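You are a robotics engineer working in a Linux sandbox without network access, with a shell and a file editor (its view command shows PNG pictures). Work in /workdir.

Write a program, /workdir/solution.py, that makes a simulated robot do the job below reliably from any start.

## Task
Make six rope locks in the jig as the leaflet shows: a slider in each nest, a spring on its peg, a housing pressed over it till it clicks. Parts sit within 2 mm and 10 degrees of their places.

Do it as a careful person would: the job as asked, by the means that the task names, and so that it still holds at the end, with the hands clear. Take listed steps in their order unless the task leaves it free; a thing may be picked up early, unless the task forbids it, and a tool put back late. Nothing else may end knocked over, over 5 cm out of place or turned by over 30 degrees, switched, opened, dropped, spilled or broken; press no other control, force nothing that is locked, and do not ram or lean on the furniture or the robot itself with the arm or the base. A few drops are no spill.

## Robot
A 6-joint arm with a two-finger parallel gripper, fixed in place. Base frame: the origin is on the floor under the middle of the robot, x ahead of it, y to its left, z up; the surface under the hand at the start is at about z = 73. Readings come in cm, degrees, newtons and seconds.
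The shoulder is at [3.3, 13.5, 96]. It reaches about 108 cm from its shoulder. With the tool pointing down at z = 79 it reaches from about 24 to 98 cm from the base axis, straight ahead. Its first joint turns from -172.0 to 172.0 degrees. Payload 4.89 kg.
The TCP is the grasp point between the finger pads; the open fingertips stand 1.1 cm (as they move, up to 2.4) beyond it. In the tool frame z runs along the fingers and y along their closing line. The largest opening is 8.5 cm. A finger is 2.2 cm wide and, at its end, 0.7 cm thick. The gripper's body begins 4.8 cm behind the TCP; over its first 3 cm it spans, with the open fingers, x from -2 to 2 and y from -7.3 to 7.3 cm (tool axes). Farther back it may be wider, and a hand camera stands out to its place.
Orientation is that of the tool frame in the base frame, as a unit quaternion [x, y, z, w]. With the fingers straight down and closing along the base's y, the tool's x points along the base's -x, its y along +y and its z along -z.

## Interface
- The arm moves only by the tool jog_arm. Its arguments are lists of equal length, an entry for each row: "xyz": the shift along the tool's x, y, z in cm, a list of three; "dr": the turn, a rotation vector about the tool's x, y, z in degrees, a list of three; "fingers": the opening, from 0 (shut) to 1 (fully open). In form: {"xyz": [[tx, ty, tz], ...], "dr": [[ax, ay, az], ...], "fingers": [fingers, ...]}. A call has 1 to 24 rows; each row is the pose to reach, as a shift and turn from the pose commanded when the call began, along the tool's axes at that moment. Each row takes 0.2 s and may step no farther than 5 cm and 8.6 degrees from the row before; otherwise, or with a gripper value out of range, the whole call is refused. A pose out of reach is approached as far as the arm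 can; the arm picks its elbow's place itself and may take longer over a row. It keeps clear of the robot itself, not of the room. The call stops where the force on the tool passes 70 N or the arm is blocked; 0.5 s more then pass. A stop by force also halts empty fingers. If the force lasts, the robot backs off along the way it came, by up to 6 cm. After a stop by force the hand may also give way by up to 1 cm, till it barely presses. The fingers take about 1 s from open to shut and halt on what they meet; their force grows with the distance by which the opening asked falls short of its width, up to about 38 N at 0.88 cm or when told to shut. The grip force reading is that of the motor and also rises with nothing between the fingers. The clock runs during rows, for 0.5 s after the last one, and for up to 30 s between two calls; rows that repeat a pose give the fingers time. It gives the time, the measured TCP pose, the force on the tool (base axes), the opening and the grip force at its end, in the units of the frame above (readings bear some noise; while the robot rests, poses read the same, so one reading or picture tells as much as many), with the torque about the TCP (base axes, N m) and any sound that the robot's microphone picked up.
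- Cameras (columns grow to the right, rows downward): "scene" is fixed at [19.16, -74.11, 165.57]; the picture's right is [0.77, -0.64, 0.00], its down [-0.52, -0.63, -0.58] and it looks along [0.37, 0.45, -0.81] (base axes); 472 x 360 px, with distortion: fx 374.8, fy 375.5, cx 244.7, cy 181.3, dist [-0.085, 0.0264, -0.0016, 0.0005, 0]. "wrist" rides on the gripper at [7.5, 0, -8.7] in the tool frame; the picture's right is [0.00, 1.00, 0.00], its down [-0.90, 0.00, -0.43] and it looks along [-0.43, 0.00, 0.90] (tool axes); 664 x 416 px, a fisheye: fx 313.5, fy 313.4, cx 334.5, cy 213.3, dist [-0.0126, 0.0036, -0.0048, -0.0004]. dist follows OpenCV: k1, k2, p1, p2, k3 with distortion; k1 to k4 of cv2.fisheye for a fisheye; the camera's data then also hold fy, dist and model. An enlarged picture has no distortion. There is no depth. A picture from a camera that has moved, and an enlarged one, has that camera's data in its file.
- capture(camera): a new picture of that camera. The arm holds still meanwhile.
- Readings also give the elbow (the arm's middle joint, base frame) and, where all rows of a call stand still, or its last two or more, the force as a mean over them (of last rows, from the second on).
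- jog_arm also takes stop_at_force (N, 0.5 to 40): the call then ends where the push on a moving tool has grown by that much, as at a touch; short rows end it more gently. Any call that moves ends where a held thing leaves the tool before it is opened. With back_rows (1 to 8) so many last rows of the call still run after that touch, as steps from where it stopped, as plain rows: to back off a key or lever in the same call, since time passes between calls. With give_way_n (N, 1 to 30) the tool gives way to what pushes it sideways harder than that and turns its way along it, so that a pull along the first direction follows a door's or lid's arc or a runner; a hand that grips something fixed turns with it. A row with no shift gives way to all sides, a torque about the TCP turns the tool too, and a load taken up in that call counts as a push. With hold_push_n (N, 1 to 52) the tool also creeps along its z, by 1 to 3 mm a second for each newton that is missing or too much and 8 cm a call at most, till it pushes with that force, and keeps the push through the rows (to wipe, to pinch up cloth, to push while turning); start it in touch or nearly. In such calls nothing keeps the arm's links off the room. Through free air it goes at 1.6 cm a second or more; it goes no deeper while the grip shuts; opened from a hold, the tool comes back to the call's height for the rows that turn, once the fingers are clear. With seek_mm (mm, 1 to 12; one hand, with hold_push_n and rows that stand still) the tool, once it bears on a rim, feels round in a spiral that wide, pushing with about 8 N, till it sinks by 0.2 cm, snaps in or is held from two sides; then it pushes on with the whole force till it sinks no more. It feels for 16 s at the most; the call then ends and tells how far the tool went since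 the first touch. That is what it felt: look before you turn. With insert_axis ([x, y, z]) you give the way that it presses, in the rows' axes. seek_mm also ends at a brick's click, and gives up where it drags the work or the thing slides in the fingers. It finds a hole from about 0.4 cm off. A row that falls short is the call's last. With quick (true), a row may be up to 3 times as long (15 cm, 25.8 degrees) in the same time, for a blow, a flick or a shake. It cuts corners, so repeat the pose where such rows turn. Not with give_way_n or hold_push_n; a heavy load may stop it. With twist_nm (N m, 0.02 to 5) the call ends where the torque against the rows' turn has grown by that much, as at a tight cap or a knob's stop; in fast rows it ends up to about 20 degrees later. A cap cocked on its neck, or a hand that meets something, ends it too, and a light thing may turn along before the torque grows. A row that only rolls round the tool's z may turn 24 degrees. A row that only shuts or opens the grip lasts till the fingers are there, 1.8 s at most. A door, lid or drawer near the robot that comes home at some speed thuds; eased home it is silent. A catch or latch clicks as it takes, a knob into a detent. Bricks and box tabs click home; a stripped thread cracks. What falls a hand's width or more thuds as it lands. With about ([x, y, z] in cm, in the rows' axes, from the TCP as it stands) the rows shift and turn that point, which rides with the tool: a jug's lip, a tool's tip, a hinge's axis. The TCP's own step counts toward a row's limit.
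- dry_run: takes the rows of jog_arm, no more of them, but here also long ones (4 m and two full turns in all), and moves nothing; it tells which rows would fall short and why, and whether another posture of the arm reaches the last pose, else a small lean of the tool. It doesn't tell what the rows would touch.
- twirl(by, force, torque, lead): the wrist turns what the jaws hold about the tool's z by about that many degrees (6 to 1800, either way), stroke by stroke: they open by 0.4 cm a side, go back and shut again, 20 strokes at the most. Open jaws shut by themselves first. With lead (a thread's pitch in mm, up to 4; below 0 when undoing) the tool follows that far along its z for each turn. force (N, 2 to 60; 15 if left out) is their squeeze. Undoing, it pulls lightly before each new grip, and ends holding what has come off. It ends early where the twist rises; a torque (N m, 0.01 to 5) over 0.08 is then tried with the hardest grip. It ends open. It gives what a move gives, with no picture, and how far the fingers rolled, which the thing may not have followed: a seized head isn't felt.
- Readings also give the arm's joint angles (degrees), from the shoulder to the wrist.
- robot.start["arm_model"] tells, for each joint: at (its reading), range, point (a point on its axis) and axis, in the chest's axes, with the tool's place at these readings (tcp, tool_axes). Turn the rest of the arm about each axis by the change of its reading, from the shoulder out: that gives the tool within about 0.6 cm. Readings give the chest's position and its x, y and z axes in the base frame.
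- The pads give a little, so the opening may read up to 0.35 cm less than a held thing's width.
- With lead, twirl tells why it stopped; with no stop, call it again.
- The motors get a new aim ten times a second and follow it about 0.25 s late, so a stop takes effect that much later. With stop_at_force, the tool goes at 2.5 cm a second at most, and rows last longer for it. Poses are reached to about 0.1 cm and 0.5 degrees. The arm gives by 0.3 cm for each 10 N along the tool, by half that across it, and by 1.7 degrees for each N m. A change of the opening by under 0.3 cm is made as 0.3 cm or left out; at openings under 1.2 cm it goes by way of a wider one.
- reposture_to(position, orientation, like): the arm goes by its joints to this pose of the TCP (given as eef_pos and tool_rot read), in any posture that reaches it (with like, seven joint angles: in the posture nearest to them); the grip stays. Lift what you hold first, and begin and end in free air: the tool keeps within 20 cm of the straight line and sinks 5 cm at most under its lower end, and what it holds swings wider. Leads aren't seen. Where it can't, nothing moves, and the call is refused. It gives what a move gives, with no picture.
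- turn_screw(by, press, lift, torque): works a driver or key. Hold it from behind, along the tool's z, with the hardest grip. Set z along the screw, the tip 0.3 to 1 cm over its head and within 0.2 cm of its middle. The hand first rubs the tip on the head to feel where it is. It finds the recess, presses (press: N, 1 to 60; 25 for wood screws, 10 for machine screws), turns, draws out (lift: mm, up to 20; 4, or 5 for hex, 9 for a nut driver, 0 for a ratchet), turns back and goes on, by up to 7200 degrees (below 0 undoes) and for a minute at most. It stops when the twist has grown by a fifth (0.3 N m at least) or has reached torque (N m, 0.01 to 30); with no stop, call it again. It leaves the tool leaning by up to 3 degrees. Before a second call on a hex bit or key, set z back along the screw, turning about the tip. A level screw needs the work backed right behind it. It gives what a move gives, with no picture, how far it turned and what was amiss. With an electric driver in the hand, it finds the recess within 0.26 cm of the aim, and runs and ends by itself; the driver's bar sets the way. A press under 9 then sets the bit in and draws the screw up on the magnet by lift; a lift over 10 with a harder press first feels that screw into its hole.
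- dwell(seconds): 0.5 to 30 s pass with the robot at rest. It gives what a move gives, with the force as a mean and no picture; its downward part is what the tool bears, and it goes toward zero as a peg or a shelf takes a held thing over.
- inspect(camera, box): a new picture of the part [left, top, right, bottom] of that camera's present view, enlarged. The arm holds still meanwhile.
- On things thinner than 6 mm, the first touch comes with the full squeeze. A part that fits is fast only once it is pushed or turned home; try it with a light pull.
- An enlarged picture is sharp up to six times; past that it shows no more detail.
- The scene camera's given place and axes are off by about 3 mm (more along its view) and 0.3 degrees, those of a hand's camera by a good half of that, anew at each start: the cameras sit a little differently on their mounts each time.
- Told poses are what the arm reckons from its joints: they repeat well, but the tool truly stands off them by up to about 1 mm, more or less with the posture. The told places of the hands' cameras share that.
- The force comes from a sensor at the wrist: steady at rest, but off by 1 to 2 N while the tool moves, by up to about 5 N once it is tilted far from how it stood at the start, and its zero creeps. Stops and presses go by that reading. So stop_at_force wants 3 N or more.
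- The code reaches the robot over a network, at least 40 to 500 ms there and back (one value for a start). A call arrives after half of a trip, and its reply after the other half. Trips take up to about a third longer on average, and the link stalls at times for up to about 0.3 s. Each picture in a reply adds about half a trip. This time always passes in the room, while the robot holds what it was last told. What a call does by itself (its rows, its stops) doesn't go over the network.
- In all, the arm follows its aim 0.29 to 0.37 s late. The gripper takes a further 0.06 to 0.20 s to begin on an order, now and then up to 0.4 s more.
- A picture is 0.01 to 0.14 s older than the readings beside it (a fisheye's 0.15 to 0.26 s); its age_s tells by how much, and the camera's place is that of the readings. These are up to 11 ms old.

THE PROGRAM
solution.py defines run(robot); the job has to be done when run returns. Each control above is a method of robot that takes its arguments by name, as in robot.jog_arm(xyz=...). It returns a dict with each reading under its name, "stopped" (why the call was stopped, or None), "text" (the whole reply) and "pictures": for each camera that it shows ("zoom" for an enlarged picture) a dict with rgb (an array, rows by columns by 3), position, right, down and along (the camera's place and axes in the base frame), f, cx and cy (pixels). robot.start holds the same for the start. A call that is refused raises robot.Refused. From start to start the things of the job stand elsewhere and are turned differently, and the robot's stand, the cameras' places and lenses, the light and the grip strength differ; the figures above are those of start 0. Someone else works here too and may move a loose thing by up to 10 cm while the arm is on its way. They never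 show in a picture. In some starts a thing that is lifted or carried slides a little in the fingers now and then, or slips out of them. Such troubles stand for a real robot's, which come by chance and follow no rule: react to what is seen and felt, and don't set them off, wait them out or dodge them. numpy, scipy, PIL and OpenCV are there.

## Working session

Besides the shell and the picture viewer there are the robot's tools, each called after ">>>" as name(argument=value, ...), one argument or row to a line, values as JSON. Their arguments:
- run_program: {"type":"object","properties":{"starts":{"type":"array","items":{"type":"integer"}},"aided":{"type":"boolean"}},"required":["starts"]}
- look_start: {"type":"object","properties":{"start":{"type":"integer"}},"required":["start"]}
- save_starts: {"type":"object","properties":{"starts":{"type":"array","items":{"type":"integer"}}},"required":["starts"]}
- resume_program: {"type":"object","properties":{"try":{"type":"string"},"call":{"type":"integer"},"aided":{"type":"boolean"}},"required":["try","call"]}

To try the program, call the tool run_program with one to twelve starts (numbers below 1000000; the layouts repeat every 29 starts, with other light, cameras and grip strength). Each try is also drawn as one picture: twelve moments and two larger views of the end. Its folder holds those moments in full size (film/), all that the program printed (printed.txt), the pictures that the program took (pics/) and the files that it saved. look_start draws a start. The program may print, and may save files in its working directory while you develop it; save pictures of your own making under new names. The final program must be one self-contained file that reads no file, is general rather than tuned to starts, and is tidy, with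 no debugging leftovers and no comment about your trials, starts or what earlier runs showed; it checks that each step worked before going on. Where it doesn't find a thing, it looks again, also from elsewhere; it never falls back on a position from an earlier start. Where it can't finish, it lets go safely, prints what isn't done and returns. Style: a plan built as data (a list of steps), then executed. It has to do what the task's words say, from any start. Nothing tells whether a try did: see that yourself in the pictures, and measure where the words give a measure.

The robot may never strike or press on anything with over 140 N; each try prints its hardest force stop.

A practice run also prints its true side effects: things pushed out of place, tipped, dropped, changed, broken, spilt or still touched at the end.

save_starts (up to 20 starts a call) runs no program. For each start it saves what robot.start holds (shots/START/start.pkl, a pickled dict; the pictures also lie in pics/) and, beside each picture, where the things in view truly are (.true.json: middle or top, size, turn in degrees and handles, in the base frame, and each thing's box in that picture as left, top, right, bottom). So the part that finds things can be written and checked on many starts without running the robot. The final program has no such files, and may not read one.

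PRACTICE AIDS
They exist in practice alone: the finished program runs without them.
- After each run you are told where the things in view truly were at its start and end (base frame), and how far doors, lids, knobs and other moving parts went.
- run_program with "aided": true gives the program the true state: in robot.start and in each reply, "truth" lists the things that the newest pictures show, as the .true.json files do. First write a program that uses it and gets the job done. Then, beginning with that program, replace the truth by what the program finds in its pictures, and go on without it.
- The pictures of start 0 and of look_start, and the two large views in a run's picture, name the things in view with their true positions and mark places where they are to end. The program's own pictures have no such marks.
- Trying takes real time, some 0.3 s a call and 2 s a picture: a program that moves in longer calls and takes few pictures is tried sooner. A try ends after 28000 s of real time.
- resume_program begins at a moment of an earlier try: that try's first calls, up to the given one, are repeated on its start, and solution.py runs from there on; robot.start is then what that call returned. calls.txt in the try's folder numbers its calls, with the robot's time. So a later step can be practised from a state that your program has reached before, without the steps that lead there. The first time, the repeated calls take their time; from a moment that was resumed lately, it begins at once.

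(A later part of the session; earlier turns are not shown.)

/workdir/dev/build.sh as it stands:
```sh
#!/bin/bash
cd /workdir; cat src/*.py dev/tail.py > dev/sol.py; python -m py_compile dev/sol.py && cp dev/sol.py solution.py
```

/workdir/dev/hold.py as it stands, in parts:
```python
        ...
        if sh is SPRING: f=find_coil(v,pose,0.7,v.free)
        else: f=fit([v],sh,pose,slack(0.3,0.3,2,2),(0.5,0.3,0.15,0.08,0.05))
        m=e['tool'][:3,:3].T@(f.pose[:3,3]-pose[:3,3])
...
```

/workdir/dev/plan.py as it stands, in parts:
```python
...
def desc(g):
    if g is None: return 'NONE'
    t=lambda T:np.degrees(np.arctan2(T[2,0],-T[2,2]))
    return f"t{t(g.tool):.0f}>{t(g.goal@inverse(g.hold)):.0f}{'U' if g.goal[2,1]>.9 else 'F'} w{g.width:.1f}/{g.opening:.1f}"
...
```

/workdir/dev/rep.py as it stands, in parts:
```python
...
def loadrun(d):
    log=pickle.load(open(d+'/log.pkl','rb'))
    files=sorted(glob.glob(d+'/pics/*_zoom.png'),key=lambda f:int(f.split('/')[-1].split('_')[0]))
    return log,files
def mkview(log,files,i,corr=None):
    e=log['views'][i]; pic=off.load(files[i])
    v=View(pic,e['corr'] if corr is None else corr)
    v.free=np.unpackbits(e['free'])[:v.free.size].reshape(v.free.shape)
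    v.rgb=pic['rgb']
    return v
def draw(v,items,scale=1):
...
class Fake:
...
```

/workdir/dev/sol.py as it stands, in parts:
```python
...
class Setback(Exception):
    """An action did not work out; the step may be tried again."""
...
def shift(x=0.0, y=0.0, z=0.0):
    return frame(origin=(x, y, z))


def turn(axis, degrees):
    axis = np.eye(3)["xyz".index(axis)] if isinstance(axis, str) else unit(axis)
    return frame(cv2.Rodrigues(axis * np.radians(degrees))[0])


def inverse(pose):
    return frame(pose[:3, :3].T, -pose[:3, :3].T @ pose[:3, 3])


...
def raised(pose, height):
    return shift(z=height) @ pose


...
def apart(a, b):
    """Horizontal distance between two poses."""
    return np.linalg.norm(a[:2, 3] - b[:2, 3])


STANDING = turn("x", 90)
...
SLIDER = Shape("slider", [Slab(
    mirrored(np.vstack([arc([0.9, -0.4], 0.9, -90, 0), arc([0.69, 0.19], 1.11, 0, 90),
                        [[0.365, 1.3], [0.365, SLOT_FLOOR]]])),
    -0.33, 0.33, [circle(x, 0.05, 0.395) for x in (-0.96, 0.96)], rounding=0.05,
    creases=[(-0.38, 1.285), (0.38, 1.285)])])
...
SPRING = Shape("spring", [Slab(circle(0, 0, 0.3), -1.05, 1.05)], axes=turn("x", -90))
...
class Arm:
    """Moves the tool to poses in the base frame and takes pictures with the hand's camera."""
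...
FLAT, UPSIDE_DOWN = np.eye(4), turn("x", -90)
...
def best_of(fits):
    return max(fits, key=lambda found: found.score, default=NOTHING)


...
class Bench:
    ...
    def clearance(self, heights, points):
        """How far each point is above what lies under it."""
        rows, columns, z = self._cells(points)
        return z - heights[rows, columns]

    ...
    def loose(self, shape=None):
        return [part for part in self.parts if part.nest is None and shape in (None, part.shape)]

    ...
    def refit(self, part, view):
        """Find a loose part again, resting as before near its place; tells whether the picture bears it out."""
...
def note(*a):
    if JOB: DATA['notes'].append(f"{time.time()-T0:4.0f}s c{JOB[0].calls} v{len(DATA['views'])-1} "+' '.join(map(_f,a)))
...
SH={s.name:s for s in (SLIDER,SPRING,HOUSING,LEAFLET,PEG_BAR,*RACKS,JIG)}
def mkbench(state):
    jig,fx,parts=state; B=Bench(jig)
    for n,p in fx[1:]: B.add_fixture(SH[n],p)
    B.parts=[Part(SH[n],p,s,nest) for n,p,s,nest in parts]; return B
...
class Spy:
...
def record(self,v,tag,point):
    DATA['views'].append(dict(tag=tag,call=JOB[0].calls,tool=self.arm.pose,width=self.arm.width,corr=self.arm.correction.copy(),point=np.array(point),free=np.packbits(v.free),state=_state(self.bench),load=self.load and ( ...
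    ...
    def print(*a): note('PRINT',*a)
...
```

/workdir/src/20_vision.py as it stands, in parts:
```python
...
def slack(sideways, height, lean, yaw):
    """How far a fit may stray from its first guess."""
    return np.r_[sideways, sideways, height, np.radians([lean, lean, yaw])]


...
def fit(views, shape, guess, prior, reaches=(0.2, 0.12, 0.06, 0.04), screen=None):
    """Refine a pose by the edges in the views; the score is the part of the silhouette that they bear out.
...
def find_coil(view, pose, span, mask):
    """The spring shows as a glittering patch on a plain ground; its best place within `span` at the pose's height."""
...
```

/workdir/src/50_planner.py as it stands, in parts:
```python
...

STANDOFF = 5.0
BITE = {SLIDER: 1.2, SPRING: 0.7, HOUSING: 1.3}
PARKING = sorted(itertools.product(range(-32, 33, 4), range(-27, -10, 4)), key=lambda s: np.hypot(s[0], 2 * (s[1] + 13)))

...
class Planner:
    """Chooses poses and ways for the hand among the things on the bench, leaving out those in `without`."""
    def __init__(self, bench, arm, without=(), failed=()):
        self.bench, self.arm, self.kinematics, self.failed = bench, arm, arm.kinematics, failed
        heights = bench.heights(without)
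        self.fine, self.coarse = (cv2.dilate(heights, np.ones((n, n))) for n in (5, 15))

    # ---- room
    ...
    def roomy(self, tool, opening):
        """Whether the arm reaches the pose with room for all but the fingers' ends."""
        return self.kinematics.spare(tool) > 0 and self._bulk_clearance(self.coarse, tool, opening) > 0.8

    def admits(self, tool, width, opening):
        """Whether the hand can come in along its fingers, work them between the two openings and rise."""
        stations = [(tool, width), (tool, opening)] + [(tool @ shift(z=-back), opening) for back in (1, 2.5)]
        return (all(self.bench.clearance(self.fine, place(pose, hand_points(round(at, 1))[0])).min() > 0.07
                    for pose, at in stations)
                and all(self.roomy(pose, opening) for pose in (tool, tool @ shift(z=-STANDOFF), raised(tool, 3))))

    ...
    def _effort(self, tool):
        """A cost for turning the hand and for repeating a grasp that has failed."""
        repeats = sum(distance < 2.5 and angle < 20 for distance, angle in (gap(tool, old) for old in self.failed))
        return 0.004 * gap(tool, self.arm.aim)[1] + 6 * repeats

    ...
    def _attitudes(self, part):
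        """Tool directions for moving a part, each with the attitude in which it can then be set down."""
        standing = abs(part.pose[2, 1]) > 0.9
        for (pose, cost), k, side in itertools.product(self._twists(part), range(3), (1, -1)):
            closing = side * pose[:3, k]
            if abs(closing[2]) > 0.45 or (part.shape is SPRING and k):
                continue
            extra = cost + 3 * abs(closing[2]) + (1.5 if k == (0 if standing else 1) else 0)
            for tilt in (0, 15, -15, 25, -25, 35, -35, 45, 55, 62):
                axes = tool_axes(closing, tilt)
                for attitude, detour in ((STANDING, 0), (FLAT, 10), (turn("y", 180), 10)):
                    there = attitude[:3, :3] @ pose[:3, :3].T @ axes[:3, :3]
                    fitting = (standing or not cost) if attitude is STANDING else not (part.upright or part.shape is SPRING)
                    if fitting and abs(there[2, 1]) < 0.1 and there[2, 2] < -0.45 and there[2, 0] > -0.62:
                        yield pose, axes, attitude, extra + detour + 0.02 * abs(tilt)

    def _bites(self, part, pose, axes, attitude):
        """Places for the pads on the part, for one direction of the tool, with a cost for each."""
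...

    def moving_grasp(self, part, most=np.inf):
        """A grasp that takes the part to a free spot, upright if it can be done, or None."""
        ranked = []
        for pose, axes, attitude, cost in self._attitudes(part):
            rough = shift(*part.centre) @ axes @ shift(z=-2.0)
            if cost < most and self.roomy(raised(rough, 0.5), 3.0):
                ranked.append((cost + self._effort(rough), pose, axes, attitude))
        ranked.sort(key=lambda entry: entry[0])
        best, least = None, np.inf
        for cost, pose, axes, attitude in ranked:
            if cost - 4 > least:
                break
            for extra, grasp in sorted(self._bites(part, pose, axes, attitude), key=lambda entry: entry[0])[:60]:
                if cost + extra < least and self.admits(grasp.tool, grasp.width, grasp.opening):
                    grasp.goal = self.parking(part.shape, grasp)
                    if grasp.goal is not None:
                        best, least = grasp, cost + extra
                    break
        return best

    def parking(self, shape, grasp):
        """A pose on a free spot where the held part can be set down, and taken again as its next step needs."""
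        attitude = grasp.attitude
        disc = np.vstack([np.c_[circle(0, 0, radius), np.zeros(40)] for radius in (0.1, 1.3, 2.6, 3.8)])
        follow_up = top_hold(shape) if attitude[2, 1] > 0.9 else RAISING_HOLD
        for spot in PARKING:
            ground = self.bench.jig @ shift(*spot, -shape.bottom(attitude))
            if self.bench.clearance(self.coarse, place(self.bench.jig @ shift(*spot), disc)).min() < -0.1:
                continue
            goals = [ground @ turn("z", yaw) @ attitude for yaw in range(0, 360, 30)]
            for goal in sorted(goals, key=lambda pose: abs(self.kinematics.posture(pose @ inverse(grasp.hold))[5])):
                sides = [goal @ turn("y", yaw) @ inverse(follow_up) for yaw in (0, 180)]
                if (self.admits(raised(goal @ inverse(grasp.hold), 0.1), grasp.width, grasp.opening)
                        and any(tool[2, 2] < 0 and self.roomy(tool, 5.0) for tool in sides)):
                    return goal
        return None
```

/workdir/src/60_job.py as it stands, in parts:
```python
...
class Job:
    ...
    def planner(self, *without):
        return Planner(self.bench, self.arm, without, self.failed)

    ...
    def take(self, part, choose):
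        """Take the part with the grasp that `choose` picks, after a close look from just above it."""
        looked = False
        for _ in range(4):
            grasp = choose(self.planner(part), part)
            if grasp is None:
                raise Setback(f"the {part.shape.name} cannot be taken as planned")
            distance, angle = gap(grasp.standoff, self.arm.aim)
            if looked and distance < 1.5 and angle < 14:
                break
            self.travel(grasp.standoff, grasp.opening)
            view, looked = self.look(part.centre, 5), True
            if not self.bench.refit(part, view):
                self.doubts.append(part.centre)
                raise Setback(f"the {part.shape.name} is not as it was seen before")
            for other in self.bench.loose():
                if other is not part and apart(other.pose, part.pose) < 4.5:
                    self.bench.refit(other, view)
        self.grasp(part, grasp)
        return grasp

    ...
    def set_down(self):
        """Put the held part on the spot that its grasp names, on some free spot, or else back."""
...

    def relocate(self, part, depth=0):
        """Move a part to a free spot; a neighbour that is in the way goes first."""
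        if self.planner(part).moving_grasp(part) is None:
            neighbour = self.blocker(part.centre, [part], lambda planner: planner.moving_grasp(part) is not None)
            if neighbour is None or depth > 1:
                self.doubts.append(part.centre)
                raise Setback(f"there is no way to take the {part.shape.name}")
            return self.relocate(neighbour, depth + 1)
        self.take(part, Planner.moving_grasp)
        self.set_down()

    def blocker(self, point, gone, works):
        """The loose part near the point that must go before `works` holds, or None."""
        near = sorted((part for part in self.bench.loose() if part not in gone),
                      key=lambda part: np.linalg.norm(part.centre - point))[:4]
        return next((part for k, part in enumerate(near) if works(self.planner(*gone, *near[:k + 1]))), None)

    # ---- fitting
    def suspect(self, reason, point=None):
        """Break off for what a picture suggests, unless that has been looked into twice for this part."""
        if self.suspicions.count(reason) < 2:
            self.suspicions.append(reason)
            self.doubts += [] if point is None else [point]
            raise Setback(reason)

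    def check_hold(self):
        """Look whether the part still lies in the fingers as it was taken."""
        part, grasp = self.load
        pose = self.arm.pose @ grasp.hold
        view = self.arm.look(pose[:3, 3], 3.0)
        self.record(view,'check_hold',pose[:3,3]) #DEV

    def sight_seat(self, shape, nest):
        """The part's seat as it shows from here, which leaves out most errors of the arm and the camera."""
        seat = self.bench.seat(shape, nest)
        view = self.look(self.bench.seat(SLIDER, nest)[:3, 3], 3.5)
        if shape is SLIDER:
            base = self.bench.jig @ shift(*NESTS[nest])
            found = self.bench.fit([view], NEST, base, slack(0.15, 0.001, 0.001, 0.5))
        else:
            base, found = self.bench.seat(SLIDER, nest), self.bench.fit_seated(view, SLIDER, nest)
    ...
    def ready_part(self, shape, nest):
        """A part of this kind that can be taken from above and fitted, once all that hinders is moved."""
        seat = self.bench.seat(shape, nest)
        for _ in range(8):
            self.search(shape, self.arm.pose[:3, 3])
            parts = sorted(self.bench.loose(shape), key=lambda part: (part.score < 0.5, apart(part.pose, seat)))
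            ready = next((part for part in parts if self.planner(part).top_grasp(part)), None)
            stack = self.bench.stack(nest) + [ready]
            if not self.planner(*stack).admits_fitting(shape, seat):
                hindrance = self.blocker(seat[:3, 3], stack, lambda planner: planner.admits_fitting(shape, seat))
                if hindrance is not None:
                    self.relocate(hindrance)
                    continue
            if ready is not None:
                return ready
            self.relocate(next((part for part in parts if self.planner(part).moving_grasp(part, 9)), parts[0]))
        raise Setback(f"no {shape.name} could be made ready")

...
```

View /workdir/dev/o.png

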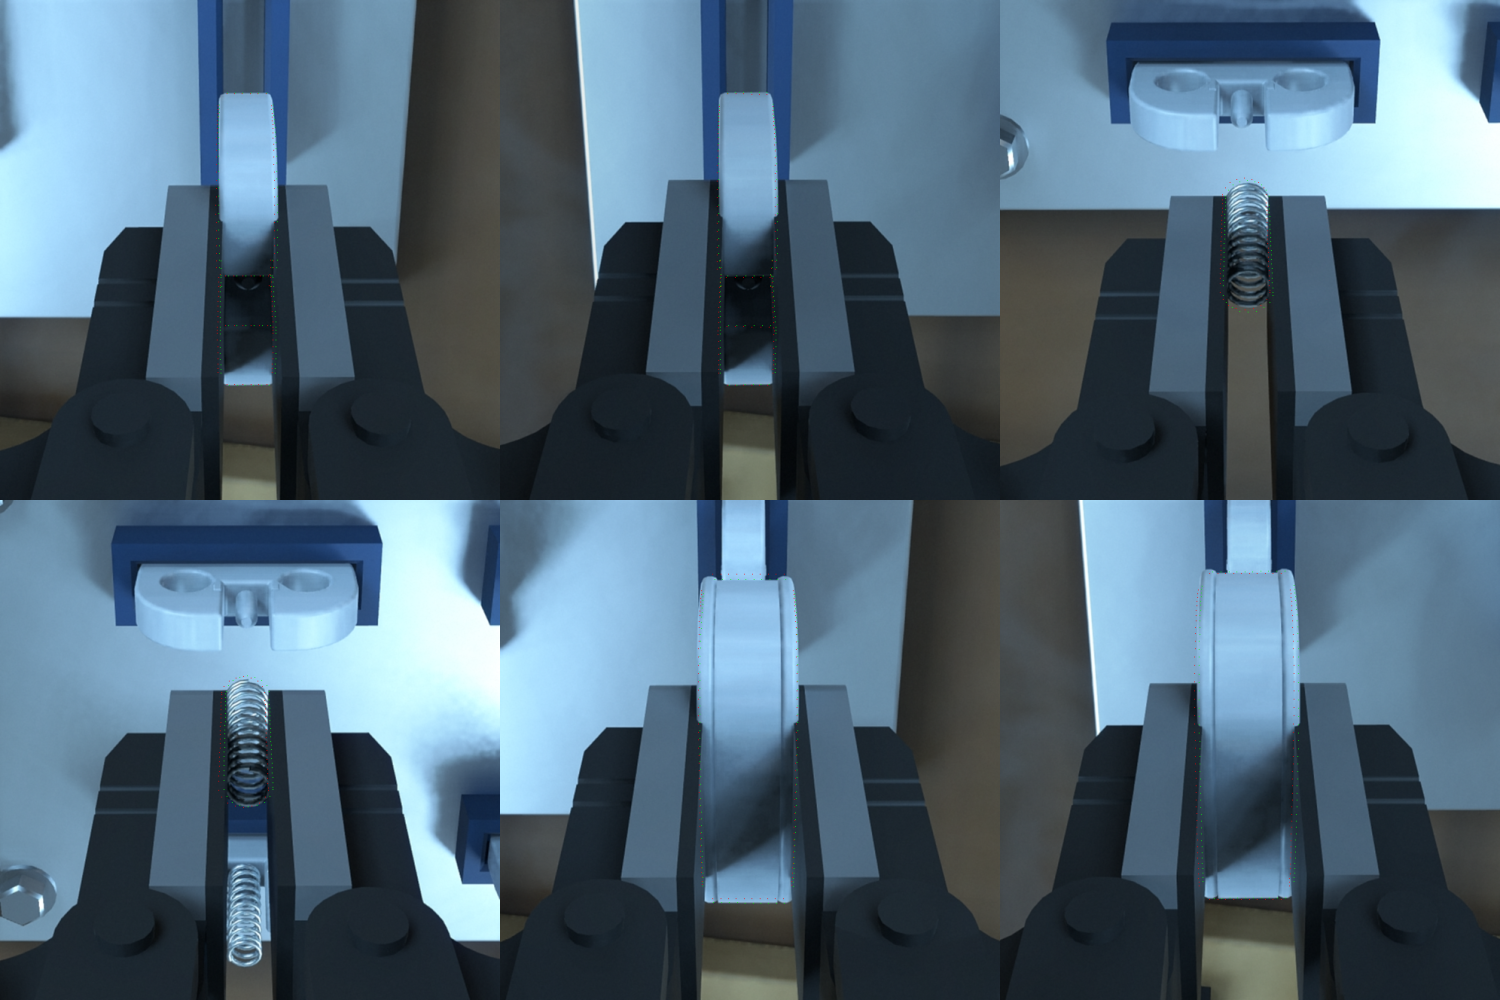

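```bash
cd /workdir; cat > dev/ed.py <<'E'
def sub(f,a,b):
    f='/workdir/src/'+{'H':'00_head','S':'10_shapes','V':'20_vision','A':'30_arm','B':'40_bench','P':'50_planner','J':'60_job'}[f]+'.py'
    s=open(f).read(); assert s.count(a)==1,(f,a,s.count(a)); open(f,'w').write(s.replace(a,b))
E
cd dev; python - <<'E'
from ed import sub
sub('P','''        self.fine, self.coarse = (cv2.dilate(heights, np.ones((n, n))) for n in (5, 15))
''','''        self.bare, self.snug, self.fine, self.coarse = (cv2.dilate(heights, np.ones((n, n))) for n in (1, 3, 5, 15))
''')
sub('P','''    def admits(self, tool, width, opening):
        """Whether the hand can come in along its fingers, work them between the two openings and rise."""
        stations = [(tool, width), (tool, opening)] + [(tool @ shift(z=-back), opening) for back in (1, 2.5)]
        return (all(self.bench.clearance(self.fine, place''','''    def admits(self, tool, width, opening, heights=None):
        """Whether the hand can come in along its fingers, work them between the two openings and rise."""
        heights = self.fine if heights is None else heights
        stations = [(tool, width), (tool, opening)] + [(tool @ shift(z=-back), opening) for back in (1, 2.5)]
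        return (all(self.bench.clearance(heights, place''')
s=open('/workdir/src/50_planner.py').read()
a=s.index("    def moving_grasp("); b=s.index("    def parking(")
sub('P',s[a:b],'''    def _best_grasp(self, part, most, heights):
        ranked = []
        for pose, axes, attitude, cost in self._attitudes(part):
            rough = shift(*part.centre) @ axes @ shift(z=-2.0)
            if cost < most and self.roomy(raised(rough, 0.5), 3.0):
                ranked.append((cost + self._effort(rough), pose, axes, attitude))
        ranked.sort(key=lambda entry: entry[0])
        best, least = None, np.inf
        for cost, pose, axes, attitude in ranked:
            if cost - 4 > least:
                break
            for extra, grasp in sorted(self._bites(part, pose, axes, attitude), key=lambda entry: entry[0])[:60]:
                if cost + extra < least and self.admits(grasp.tool, grasp.width, grasp.opening, heights):
                    grasp.goal = self.parking(part.shape, grasp)
                    if grasp.goal is not None:
                        best, least = grasp, cost + extra
                    break
        return best

    def raising_grasp(self, part):
        """A grasp that sets the part upright on a free spot, or None."""
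        return self._best_grasp(part, DETOUR - 1, self.fine)

    def moving_grasp(self, part):
        """A grasp that takes the part to a free spot, upright if it can be done, or None."""
        return self._best_grasp(part, np.inf, self.fine)

    def cramped_grasp(self, part):
        """As `moving_grasp`, but for want of room with less and less margin round the fingers."""
        grasps = (self._best_grasp(part, np.inf, heights) for heights in (self.fine, self.snug, self.bare))
        return next(filter(None, grasps), None)

''')
sub('P',"((STANDING, 0), (FLAT, 10), (turn(\"y\", 180), 10))","((STANDING, 0), (FLAT, DETOUR), (turn(\"y\", 180), DETOUR))")
sub('P',"STANDOFF = 5.0\n","STANDOFF = 5.0\nDETOUR = 10.0\n")
sub('J',"self.planner(part).moving_grasp(part, 9)","self.planner(part).raising_grasp(part)")
s=open('/workdir/src/60_job.py').read()
a=s.index("    def relocate("); b=s.index("    def blocker(")
sub('J',s[a:b],'''    def relocate(self, part, depth=0):
        """Move a part to a free spot; a neighbour that is in the way goes first."""
        if depth < 2 and self.planner(part).moving_grasp(part) is None:
            neighbour = self.blocker(part.centre, [part], lambda planner: planner.moving_grasp(part) is not None)
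            if neighbour is not None:
                return self.relocate(neighbour, depth + 1)
        self.take(part, Planner.cramped_grasp)
        self.set_down()

''')
sub('J','''        near = sorted((part for part in self.bench.loose() if part not in gone),
                      key=lambda part: np.linalg.norm(part.centre - point))[:4]
''','''        near = sorted((part for part in self.bench.loose() if part not in gone),
                      key=lambda part: np.linalg.norm(part.centre - point))[:4]
        near = [part for part in near if np.linalg.norm(part.centre - point) < 15]
''')
sub('J','''            if grasp is None:
                raise Setback(f"the {part.shape.name} cannot be taken as planned")
''','''            if grasp is None:
                self.doubts.append(part.centre)
                raise Setback(f"there is no way to take the {part.shape.name}")
''')
sub('J','''            if not self.bench.refit(part, view):
                self.doubts.append(part.centre)
''','''            if not self.bench.refit(part, view):
                self.failed.append(grasp.tool)
                self.doubts.append(part.centre)
''')
sub('J','''        self.record(view,'check_hold',pose[:3,3]) #DEV
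''','''        self.record(view,'check_hold',pose[:3,3]) #DEV
        if part.shape is SPRING:
            found = find_coil(view, pose, 0.8, view.free)
        else:
            found = best_of(fit([view], part.shape, pose @ shift(x=along), slack(0.2, 0.001, 0.5, 0.5))
                            for along in (0, -0.3, 0.3, -0.6, 0.6))
        note('hold',part.shape.name,found.score,(inverse(self.arm.pose)@found.pose)[:3,3]-grasp.hold[:3,3]) #DEV
        if apart(found.pose, pose) > 0.22:
            self.suspect(f"the {part.shape.name} has slid in the fingers")
''')
E
cd ..; bash dev/build.sh; cd dev; sed -i 's/else: f=fit(\[v\],sh,pose,slack(0.3,0.3,2,2),(0.5,0.3,0.15,0.08,0.05))/else: f=best_of(fit([v],sh,pose@shift(x=a),slack(0.2,0.001,0.5,0.5)) for a in (0,-0.3,0.3,-0.6,0.6))/' hold.py; python hold.py 019_start1 019_start2 019_start3 | grep -v ' sp ' | sed 's/truth.*fit/fit/'
cat > v6.py <<'E'
from rep import *
from plan import desc
log,files=loadrun('/workdir/runs/019_start2')
for i in (40,42,44,46,48):
    e=log['views'][i]; B=mkbench(e['state']); arm=Arm(Fake(2)); arm.aim=e['tool']
    p=B.loose(SLIDER)[0]; P=Planner(B,arm,[p]); t=time.time()
    print([desc(P._best_grasp(p,np.inf,h)) for h in (P.fine,P.snug,P.bare)],round(time.time()-t))
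E
python v6.py
```

```text
t1 18 sl fit 0.93 0.39 [ 0.    0.02 -0.  ] perp 0.00 true perp -0.11
t1 22 sl fit 0.91 0.37 [0.01 0.03 0.  ] perp 0.01 true perp -0.04
t1 26 sl fit 0.90 0.39 [0.   0.04 0.  ] perp 0.00 true perp -0.06
t1 30 sl fit 0.95 0.37 [ 0.02  0.01 -0.  ] perp 0.01 true perp -0.13
t1 38 sl fit 0.93 0.39 [-0.02  0.04 -0.  ] perp -0.02 true perp -0.07
t1 42 sl fit 0.93 0.37 [-0.01  0.05 -0.  ] perp -0.01 true perp -0.10
t1 73 ho fit 0.87 0.41 [-0.08  0.02 -0.  ] perp -0.06 true perp -0.16
t1 78 ho fit 0.75 0.41 [-0.03  0.01 -0.  ] perp -0.02 true perp -0.09
t1 86 ho fit 0.77 0.41 [-0.08  0.07 -0.  ] perp -0.07 true perp -3.25
t1 91 ho fit 0.84 0.41 [ 0.02  0.06 -0.  ] perp 0.01 true perp -0.00
t1 97 ho fit 0.76 0.41 [0.03 0.07 0.  ] perp 0.02 true perp 2.07
t1 103 ho fit 0.70 0.41 [-0.01  0.06  0.  ] perp -0.01 true perp -0.07
t2 18 sl fit 0.93 0.38 [ 0. -0. -0.] perp 0.00 true perp 0.07
t2 22 sl fit 0.91 0.39 [ 0.01 -0.02 -0.  ] perp 0.01 true perp 0.13
t2 26 sl fit 0.93 0.38 [ 0.02 -0.    0.  ] perp 0.01 true perp 0.09
t2 30 sl fit 0.93 0.37 [-0.05  0.   -0.  ] perp -0.04 true perp 0.07
t2 36 sl fit 0.94 0.39 [-0.   -0.03  0.  ] perp -0.00 true perp 0.09
t2 60 sl fit 0.91 0.38 [-0.03  0.   -0.  ] perp -0.03 true perp 0.10
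t2 92 ho fit 0.87 0.42 [-0.02 -0.   -0.  ] perp -0.02 true perp 0.11
t3 19 sl fit 0.95 0.39 [0.03 0.02 0.  ] perp 0.02 true perp 0.10
t3 23 sl fit 0.88 0.40 [-0.01 -0.01 -0.  ] perp -0.00 true perp 0.10
t3 27 sl fit 0.84 0.39 [-0.05 -0.01 -0.  ] perp -0.04 true perp 0.05
t3 32 sl fit 0.90 0.38 [-0.22  0.02  0.  ] perp -0.19 true perp -0.15
t3 40 sl fit 0.88 0.40 [-0.02  0.02 -0.  ] perp -0.02 true perp 0.10
t3 45 sl fit 0.89 0.40 [-0.    0.04 -0.  ] perp -0.00 true perp 0.05
t3 75 ho fit 0.89 0.41 [ 0.   -0.01  0.  ] perp 0.00 true perp 0.11
t3 80 ho fit 0.79 0.41 [-0.01  0.02 -0.  ] perp -0.01 true perp 0.04
t3 85 ho fit 0.75 0.41 [0.02 0.03 0.  ] perp 0.01 true perp 0.05
t3 91 ho fit 0.94 0.43 [-0.05  0.03  0.  ] perp -0.04 true perp 0.09
t3 97 ho fit 0.76 0.41 [-0.08  0.01 -0.  ] perp -0.07 true perp 0.03
t3 103 ho fit 0.79 0.42 [-0.04  0.02 -0.  ] perp -0.03 true perp 0.10
['NONE', 't35>19F w3.6/4.6', 't-25>49U w3.6/4.6'] 1
['NONE', 't35>19F w3.6/4.6', 't-25>49U w3.6/4.6'] 1
['NONE', 't35>19F w3.6/4.6', 't-25>49U w3.6/4.6'] 1
['NONE', 't35>19F w3.6/4.6', 't-25>49U w3.6/4.6'] 1
['NONE', 't35>19F w3.6/4.6', 't-25>49U w3.6/4.6'] 1
```

>>> run_program(
  starts=[2,4,5,6,7,8],
  aided=true,
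)

```text
start 2: the program ran to its end; ended at 1339 s after 618 calls; force stops 0; side effects: none; picture: runs/020_start2/film.png
truly, at the start (base frame, cm): rope lock slider middle [60.1, -22.8, 73.3], turned -14.0 degrees; rope lock slider middle [54.9, -59.1, 74.3], turned 60.0 degrees; rope lock slider middle [60.3, -26.5, 74.3], turned 1.0 degrees; rope lock slider middle [54.6, -72.1, 74.3], turned 15.0 degrees; rope lock slider middle [68.1, -42.6, 73.6], turned 3.0 degrees; rope lock slider middle [50.8, -61.3, 74.3], turned 95.0 degrees; rope lock housing middle [59.8, 9.3, 73.6], turned 135.0 degrees; rope lock housing middle [54.9, -20.9, 73.6], turned 104.0 degrees; rope lock housing middle [67.5, -22.5, 74.6], turned 88.0 degrees; rope lock housing middle [54.4, -14.2, 73.6], turned 139.0 degrees; rope lock housing middle [55.7, -29.7, 73.6], turned -95.0 degrees; rope lock housing middle [73.3, 8.1, 73.6], turned 110.0 degrees; slider rack middle [66.9, -50.6, 73.9], turned -85.0 degrees; housing rack middle [68.0, -6.5, 73.9], turned -90.0 degrees; rope lock leaflet middle [90.9, -30.3, 86.3], turned -85.0 degrees
truly, at the end (base frame, cm): rope lock spring middle [70.8, -22.5, 76.4], turned 150.0 degrees; rope lock spring middle [65.1, -22.6, 76.4], turned 118.0 degrees; rope lock slider middle [65.2, -22.6, 75.3], turned 90.0 degrees; rope lock slider middle [70.8, -22.6, 75.3], turned 90.0 degrees; rope lock housing middle [65.2, -35.4, 76.3], turned 90.0 degrees; rope lock housing middle [70.8, -28.9, 76.3], turned 90.0 degrees; rope lock housing middle [65.2, -29.0, 76.3], turned 90.0 degrees; rope lock housing middle [70.8, -22.6, 76.3], turned 90.0 degrees; rope lock housing middle [70.8, -35.4, 76.3], turned 90.0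 degrees; rope lock housing middle [65.2, -22.6, 76.3], turned 90.0 degrees; rope lock leaflet middle [90.9, -30.3, 86.3], turned -85.0 degrees; slider rack middle [66.9, -50.7, 73.9], turned -85.0 degrees; housing rack middle [68.0, -6.5, 73.9], turned -90.0 degrees; spring rack middle [68.0, -64.0, 73.9], turned -90.0 degrees
5 setbacks; 1133s c618 v130 PRINT Six rope locks are assembled.

start 4: the program ran to its end; ended at 1556 s after 641 calls; force stops 0; side effects: none; picture: runs/020_start4/film.png
truly, at the start (base frame, cm): rope lock slider middle [47.1, -50.7, 74.3], turned -96.0 degrees; rope lock spring middle [73.6, -63.5, 74.0], turned 108.0 degrees; rope lock slider middle [46.1, -61.9, 74.3], turned 40.0 degrees; rope lock spring middle [47.2, -73.2, 74.0], turned 65.0 degrees; rope lock slider middle [66.6, -47.5, 74.3], turned 83.0 degrees; rope lock spring middle [66.6, -65.5, 74.0], turned 156.0 degrees; rope lock slider middle [67.4, -39.3, 74.3], turned 160.0 degrees; rope lock spring middle [43.9, -55.0, 74.0], turned -78.0 degrees; rope lock slider middle [59.1, -43.8, 75.3], turned -20.0 degrees; rope lock spring middle [71.6, -63.8, 74.0], turned 31.0 degrees; rope lock slider middle [75.3, -57.0, 74.3], turned 178.0 degrees; rope lock spring middle [42.0, -73.9, 74.0], turned 43.0 degrees; rope lock housing middle [58.3, -31.1, 74.6], turned -133.0 degrees; rope lock housing middle [45.7, -28.3, 73.6], turned 149.0 degrees; rope lock housing middle [38.8, -19.9, 73.6], turned -144.0 degrees; rope lock housing middle [58.1, -37.5, 74.6], turned -127.0 degrees
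truly, at the end (base frame, cm): rope lock slider middle [55.2, -40.5, 75.3], turned -90.0 degrees; rope lock spring middle [55.2, -27.6, 76.4], turned 116.0 degrees; rope lock slider middle [55.2, -34.1, 75.3], turned 90.0 degrees; rope lock spring middle [55.2, -40.4, 76.4], turned 64.0 degrees; rope lock slider middle [60.8, -27.7, 75.3], turned 90.0 degrees; rope lock spring middle [60.8, -27.7, 76.4], turned 157.0 degrees; rope lock slider middle [60.8, -33.9, 75.3], turned 90.0 degrees; rope lock slider middle [60.8, -40.3, 75.3], turned -90.0 degrees; rope lock spring middle [60.8, -34.0, 76.4], turned 30.0 degrees; rope lock slider middle [55.2, -27.6, 75.3], turned -90.0 degrees; rope lock spring middle [55.2, -34.0, 76.4], turned 44.0 degrees; rope lock housing middle [58.3, -31.1, 74.6], turned -133.0 degrees; rope lock housing middle [45.7, -28.3, 73.6], turned 149.0 degrees; rope lock housing middle [38.8, -19.9, 73.6], turned -144.0 degrees; rope lock housing middle [58.1, -37.5, 74.6], turned -127.0 degrees; rope lock housing middle [60.8, -40.3, 76.3], turned 90.0 degrees
60 setbacks; 1280s c641 v250 PRINT Not fitted: housing 2, housing 3, housing 4, housing 5, housing 6

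start 5: the program ran to its end; ended at 1898 s after 824 calls; force stops 0; side effects: none; picture: runs/020_start5/film.png
truly, at the start (base frame, cm): rope lock slider middle [51.8, -25.0, 74.3], turned 113.0 degrees; rope lock spring middle [55.2, -60.6, 74.0], turned 91.0 degrees; rope lock slider middle [70.5, -35.0, 73.3], turned -116.0 degrees; rope lock slider middle [79.2, -69.6, 74.3], turned 98.0 degrees; rope lock slider middle [46.3, -28.4, 74.3], turned -13.0 degrees; rope lock slider middle [75.3, -41.1, 74.3], turned 160.0 degrees; rope lock spring middle [50.5, -67.9, 74.0], turned 42.0 degrees; rope lock slider middle [78.1, -53.5, 74.3], turned -35.0 degrees; rope lock housing middle [44.7, -21.3, 73.6], turned -80.0 degrees; rope lock housing middle [43.7, -0.5, 73.6], turned -136.0 degrees; rope lock housing middle [59.8, 4.5, 73.6], turned 25.0 degrees; rope lock housing middle [75.9, -33.5, 73.6], turned 47.0 degrees; rope lock housing middle [62.4, -20.2, 74.6], turned -83.0 degrees; rope lock housing middle [45.1, -11.6, 73.6], turned -8.0 degrees; housing rack middle [63.0, -6.5, 73.9], turned -90.0 degrees; slider rack middle [63.0, -51.5, 73.9], turned -90.0 degrees
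truly, at the end (base frame, cm): rope lock slider middle [60.2, -22.6, 75.3], turned 90.0 degrees; rope lock spring middle [73.1, -45.0, 73.3], turned 48.0 degrees; rope lock slider middle [65.8, -35.3, 75.3], turned 90.0 degrees; rope lock housing middle [60.2, -28.9, 76.3], turned 90.0 degrees; rope lock housing middle [43.7, -0.5, 73.6], turned -136.0 degrees; rope lock housing middle [65.8, -35.3, 76.3], turned 90.0 degrees; rope lock housing middle [65.8, -22.7, 76.3], turned -90.0 degrees; rope lock housing middle [65.8, -28.9, 76.3], turned 90.0 degrees; rope lock housing middle [60.2, -35.3, 76.3], turned -90.0 degrees; slider rack middle [63.0, -51.5, 73.9], turned -90.0 degrees; rope lock leaflet middle [89.7, -26.2, 86.3], turned -90.0 degrees; spring rack middle [63.0, -64.0, 73.9], turned -90.0 degrees; webbing roll middle [94.0, -60.0, 74.2], turned -90.0 degrees; webbing roll middle [94.5, -73.5, 74.2], turned -90.0 degrees
37 setbacks; 1522s c824 v243 PRINT Not fitted: spring 6, housing 6

start 6: the program ran to its end; ended at 1044 s after 505 calls; force stops 0; side effects: none; picture: runs/020_start6/film.png
truly, at the start (base frame, cm): rope lock slider middle [78.4, -40.4, 74.3], turned -159.0 degrees; rope lock spring middle [56.0, -43.2, 74.0], turned -176.0 degrees; rope lock slider middle [76.4, -45.4, 74.3], turned 175.0 degrees; rope lock spring middle [80.3, -61.9, 74.0], turned -123.0 degrees; rope lock slider middle [80.5, -32.3, 74.3], turned -106.0 degrees; rope lock spring middle [64.3, -69.3, 74.0], turned -125.0 degrees; rope lock slider middle [69.0, -29.4, 75.3], turned 75.0 degrees; rope lock slider middle [53.8, -60.5, 74.3], turned 124.0 degrees; rope lock slider middle [69.0, -73.2, 74.3], turned 88.0 degrees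; rope lock housing middle [49.6, -32.1, 73.6], turned -47.0 degrees; rope lock housing middle [53.5, -39.8, 73.6], turned 5.0 degrees; rope lock housing middle [72.1, 6.9, 73.6], turned 80.0 degrees; rope lock housing middle [80.9, -20.5, 73.6], turned 112.0 degrees; rope lock housing middle [59.2, -19.8, 73.6], turned 59.0 degrees; rope lock housing middle [52.0, -5.3, 73.6], turned 107.0 degrees; housing rack middle [68.0, -6.5, 73.9], turned -90.0 degrees
truly, at the end (base frame, cm): rope lock slider middle [70.8, -22.6, 75.3], turned -90.0 degrees; rope lock spring middle [65.1, -22.7, 76.4], turned -126.0 degrees; rope lock spring middle [70.8, -22.6, 76.4], turned 9.0 degrees; rope lock slider middle [65.2, -22.7, 75.3], turned -90.0 degrees; rope lock housing middle [70.8, -29.1, 76.3], turned 90.0 degrees; rope lock housing middle [70.8, -35.5, 76.3], turned 90.0 degrees; rope lock housing middle [65.2, -22.7, 76.3], turned 90.0 degrees; rope lock housing middle [65.2, -29.1, 76.3], turned 90.0 degrees; rope lock housing middle [65.2, -35.5, 76.3], turned -90.0 degrees; rope lock housing middle [70.8, -22.6, 76.3], turned -90.0 degrees; housing rack middle [68.0, -6.5, 73.9], turned -90.0 degrees; slider rack middle [67.4, -53.0, 73.9], turned -88.0 degrees; rope lock leaflet middle [95.7, -30.4, 86.3], turned -91.0 degrees; spring rack middle [69.6, -64.0, 73.9], turned -89.0 degrees
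2 setbacks;  930s c505 v114 PRINT Six rope locks are assembled.

start 7: the program ran to its end; ended at 1218 s after 524 calls; force stops 0; side effects: none; picture: runs/020_start7/film.png
truly, at the start (base frame, cm): rope lock slider middle [74.9, -11.2, 74.3], turned -7.0 degrees; rope lock slider middle [80.8, 7.5, 75.3], turned -43.0 degrees; rope lock slider middle [73.8, 1.4, 74.3], turned 65.0 degrees; rope lock slider middle [64.9, 3.4, 74.3], turned 99.0 degrees; rope lock slider middle [110.4, -12.5, 74.3], turned -151.0 degrees; rope lock slider middle [100.0, -23.9, 74.3], turned 55.0 degrees; rope lock housing middle [51.2, 17.2, 73.6], turned 129.0 degrees; rope lock housing middle [69.9, 46.6, 73.6], turned 76.0 degrees; rope lock housing middle [76.3, 27.4, 73.6], turned -128.0 degrees; rope lock housing middle [59.2, 44.9, 73.6], turned -38.0 degrees; rope lock housing middle [72.0, 35.1, 73.6], turned -124.0 degrees; rope lock housing middle [85.8, 14.1, 73.6], turned -14.0 degrees; housing rack middle [59.8, 29.3, 73.9], turned -45.0 degrees
truly, at the end (base frame, cm): rope lock spring middle [73.1, 19.9, 76.4], turned -144.0 degrees; rope lock slider middle [73.1, 19.9, 75.3], turned 135.0 degrees; rope lock spring middle [69.2, 15.9, 76.4], turned 20.0 degrees; rope lock slider middle [69.2, 15.9, 75.3], turned -45.0 degrees; rope lock housing middle [73.1, 19.9, 76.3], turned -45.0 degrees; rope lock housing middle [69.2, 15.9, 76.3], turned -45.0 degrees; rope lock housing middle [82.2, 10.9, 76.3], turned -45.0 degrees; rope lock housing middle [78.2, 6.9, 76.3], turned 136.0 degrees; rope lock housing middle [77.7, 15.4, 76.3], turned 135.0 degrees; rope lock housing middle [73.7, 11.4, 76.3], turned -45.0 degrees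; housing rack middle [59.8, 29.3, 73.9], turned -45.0 degrees; slider rack middle [91.6, -2.5, 73.9], turned -45.0 degrees; rope lock leaflet middle [96.2, 31.2, 86.3], turned -43.0 degrees; spring rack middle [99.9, -12.2, 73.9], turned -44.0 degrees
2 setbacks; 1038s c524 v113 PRINT Six rope locks are assembled.

start 8: the program ran to its end; ended at 1097 s after 486 calls; force stops 0; side effects: none; picture: runs/020_start8/film.png
truly, at the start (base frame, cm): rope lock slider middle [66.2, -39.4, 75.3], turned 31.0 degrees; rope lock spring middle [65.6, -70.0, 74.0], turned 61.0 degrees; rope lock slider middle [54.4, -50.5, 74.3], turned -15.0 degrees; rope lock slider middle [59.9, -55.6, 75.5], turned 73.0 degrees; rope lock slider middle [78.3, -41.6, 74.3], turned 106.0 degrees; rope lock spring middle [62.3, -72.8, 74.0], turned -97.0 degrees; rope lock slider middle [82.7, -48.4, 74.3], turned 92.0 degrees; rope lock slider middle [73.3, -25.5, 75.3], turned 135.0 degrees; rope lock housing middle [58.7, -7.0, 74.4], turned -91.0 degrees; rope lock housing middle [48.7, -12.1, 73.6], turned 54.0 degrees; rope lock housing middle [67.6, -27.1, 74.6], turned -101.0 degrees; rope lock housing middle [78.3, -30.4, 73.6], turned 54.0 degrees; rope lock housing middle [56.1, -28.9, 73.6], turned -89.0 degrees; rope lock housing middle [75.9, 3.2, 73.6], turned 21.0 degrees; slider rack middle [68.0, -51.5, 73.9], turned -90.0 degrees; housing rack middle [67.6, -7.2, 73.9], turned -92.0 degrees
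truly, at the end (base frame, cm): rope lock slider middle [65.2, -22.7, 75.3], turned 90.0 degrees; rope lock spring middle [70.8, -22.6, 76.4], turned 11.0 degrees; rope lock slider middle [70.8, -22.6, 75.3], turned 90.0 degrees; rope lock spring middle [65.2, -22.7, 76.4], turned -90.0 degrees; rope lock housing middle [65.2, -28.9, 76.3], turned 90.0 degrees; rope lock housing middle [65.2, -22.7, 76.3], turned -90.0 degrees; rope lock housing middle [70.8, -22.6, 76.3], turned -90.0 degrees; rope lock housing middle [65.2, -35.4, 76.3], turned -90.0 degrees; rope lock housing middle [70.8, -35.4, 76.3], turned -90.0 degrees; rope lock housing middle [70.8, -28.9, 76.3], turned 90.0 degrees; housing rack middle [67.6, -7.2, 73.9], turned -92.0 degrees; slider rack middle [68.0, -51.5, 73.9], turned -90.0 degrees; rope lock leaflet middle [95.8, -26.2, 86.3], turned -88.0 degrees; spring rack middle [68.0, -64.0, 73.9], turned -90.0 degrees
0 setbacks;  956s c486 v107 PRINT Six rope locks are assembled.
```

```bash
cd /workdir; cat > dev/sum.sh <<'E'
#!/bin/bash
for r in "$@"; do echo "== $r"; grep -E "PRINT|SOUND|CRASH" /workdir/runs/$r/notes.txt | sed 's/; the commanded.*//; s/the move ended early: stopped in//; s/PRINT //' | awk '{k=$0; sub(/^ *[0-9]+s c[0-9]+ v[0-9]+ /,"",k); if(k==p){n++}else{if(n)print "      x"n" more"; n=0; print substr($0,1,140)}; p=k}' | head -${N:-16}; done
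E
chmod +x dev/sum.sh; dev/sum.sh 020_start{2,4,5,6,7}
```

```text
== 020_start2
 239s c97 v32 fit slider 5: the slider is not as it was seen before
 355s c164 v43 fit slider 6:  row 4: the held thing left the tool
 619s c325 v77 fit spring 6: the spring has slid in the fingers
      x1 more
 912s c487 v105 fit housing 4:  row 11: the held thing left the tool
1133s c618 v130 Six rope locks are assembled.
== 020_start4
 540s c270 v70 fit housing 2: there is no way to take the housing
      x9 more
 652s c320 v90 fit housing 3: there is no way to take the housing
      x9 more
 770s c370 v110 fit housing 4: there is no way to take the housing
      x9 more
 869s c420 v130 fit housing 5: there is no way to take the housing
      x9 more
 983s c470 v150 fit housing 6: there is no way to take the housing
      x9 more
1103s c527 v176 check the locks: there is no way to take the housing
      x9 more
1280s c641 v250 Not fitted: housing 2, housing 3, housing 4, housing 5, housing 6
== 020_start5
 193s c71 v24 fit slider 3:  row 18: the held thing left the tool
 316s c139 v39 fit slider 5:  row 15: the held thing left the tool
 429s c199 v51 fit slider 6: the slider is not as it was seen before
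 447s c210 v54 fit slider 6: the fingers did not close on the slider
 469s c223 v57 fit slider 6:  row 6: the held thing left the tool
 558s c274 v66 fit spring 1:  row 9: the held thing left the tool
 745s c376 v90 fit spring 6: there is no way to take the spring
      x9 more
 864s c445 v112 fit housing 1:  row 4: the held thing left the tool
1280s c653 v143 fit housing 6: there is no way to take the spring
      x9 more
1373s c710 v169 check the locks: there is no way to take the spring
      x9 more
1522s c824 v243 Not fitted: spring 6, housing 6
== 020_start6
 225s c90 v30 fit slider 4: the slider has slid in the fingers
 402s c199 v56 fit spring 3: the part has left the fingers
 930s c505 v114 Six rope locks are assembled.
== 020_start7
 725s c354 v80 fit housing 3: the housing is not as it was seen before
 874s c435 v94 fit housing 5: the housing is not as it was seen before
1038s c524 v113 Six rope locks are assembled.
```

```bash
cd /workdir/dev; cat > show.py <<'E'
from rep import *
# usage: show.py run:view ...   draws the loose parts as known two views later
ims=[]
for a in sys.argv[1:]:
    run,i=a.split(':'); i=int(i); log,files=loadrun('/workdir/runs/'+run)
    v=mkview(log,files,i); e=log['views'][i]
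    st=e['state'] if e['tag']!='tour' else log['views'][min(i+2,len(log['views'])-1)]['state']
    items=[(SH[n],p,(0,0,255),f'{n[:2]}{s:.2f}') for n,p,s,nest in st[2] if nest is None and np.linalg.norm(p[:2,3]-e['point'][:2])<14]
    print(a,e['tag'],'c',e['call'],e['point'],[(it[3],it[1][:3,3],'y',it[1][:3,1],'z',it[1][:3,2]) for it in items if np.linalg.norm(it[1][:2,3]-e['point'][:2])<2])
    T=dict(log.get('truth',[])).get(e['call'],[])
    print('   truth',[(x['name'][10:13],x['centre'],x['yaw'],x['tilt']) for x in T if np.linalg.norm(np.array(x['centre'])[:2]-e['point'][:2])<3])
    ims.append(cv2.resize(draw(v,items,1),(560,560),interpolation=cv2.INTER_AREA))
n=3 if len(ims)>4 or len(ims)==3 else min(2,len(ims))
while len(ims)%n: ims.append(ims[0]*0)
cv2.imwrite('o.png',np.vstack([np.hstack(ims[k:k+n]) for k in range(0,len(ims),n)]))
E
python show.py 020_start4:71 020_start4:72 020_start5:91 020_start5:92 020_start7:80 020_start7:94; grep -n -B8 -m1 "no way to take the spring" ../runs/020_start5/notes.txt | cut -c1-120
```

```text
020_start4:71 tour c 273 [ 58.3  -31.1   74.01] [('ho0.80', array([ 58.26, -31.1 ,  74.56]), 'y', array([-0.72,  0.69,  0.  ]), 'z', array([ 0., -0.,  1.]))]
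   truth [('hou', [58.3, -31.1, 74.6], -133.0, 90)]
020_start4:72 tour c 275 [ 58.3  -31.1   74.01] [('ho0.80', array([ 58.26, -31.1 ,  74.56]), 'y', array([-0.72,  0.69,  0.  ]), 'z', array([ 0., -0.,  1.]))]
   truth [('hou', [58.3, -31.1, 74.6], -133.0, 90)]
020_start5:91 tour c 379 [ 73.06 -45.    73.97] [('sp0.58', array([ 73.06, -44.98,  73.27]), 'y', array([-0.74,  0.67,  0.  ]), 'z', array([0., 0., 1.]))]
   truth [('spr', [73.1, -45.0, 73.3], 48.0, 90)]
020_start5:92 tour c 381 [ 73.06 -45.    73.97] [('sp0.58', array([ 73.06, -44.98,  73.27]), 'y', array([-0.74,  0.67,  0.  ]), 'z', array([0., 0., 1.]))]
   truth [('spr', [73.1, -45.0, 73.3], 48.0, 90)]
020_start7:80 take c 354 [51.01 17.13 74.02] [('ho0.62', array([51.01, 17.13, 74.02]), 'y', array([0.64, 0.54, 0.55]), 'z', array([-0.47, -0.29,  0.83]))]
   truth [('hou', [51.2, 17.2, 73.6], 129.0, 90)]
020_start7:94 take c 435 [65.06  2.76 73.52] [('ho0.70', array([65.06,  2.76, 73.52]), 'y', array([ 0.71, -0.71,  0.  ]), 'z', array([0., 0., 1.]))]
   truth [('hou', [65.0, 2.8, 73.6], 70.0, 90)]
128- 717s c359 v86 set spring 0.02
129- 721s c363 v87 refit spring 0.86 1.00 0.07
130- 725s c366 v87 grip spring 0.55 0.60 [-0.00 -0.02 -0.00]
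131- 732s c369 v88 seat spring 0.87 0.67 [-0.06 -0.00 -0.01]
132- 736s c371 v89 hold spring 0.56 [-0.00 0.05 0.00]
133- 741s c373 v89 ins spring 0.00 0.00 -0.03 [0.01 -0.06] [-0.10 -0.10 1.00]
134- 745s c376 v90 coil 1.00
135- 745s c376 v90 step fit spring 6
136: 745s c376 v90 PRINT fit spring 6: there is no way to take the spring
```

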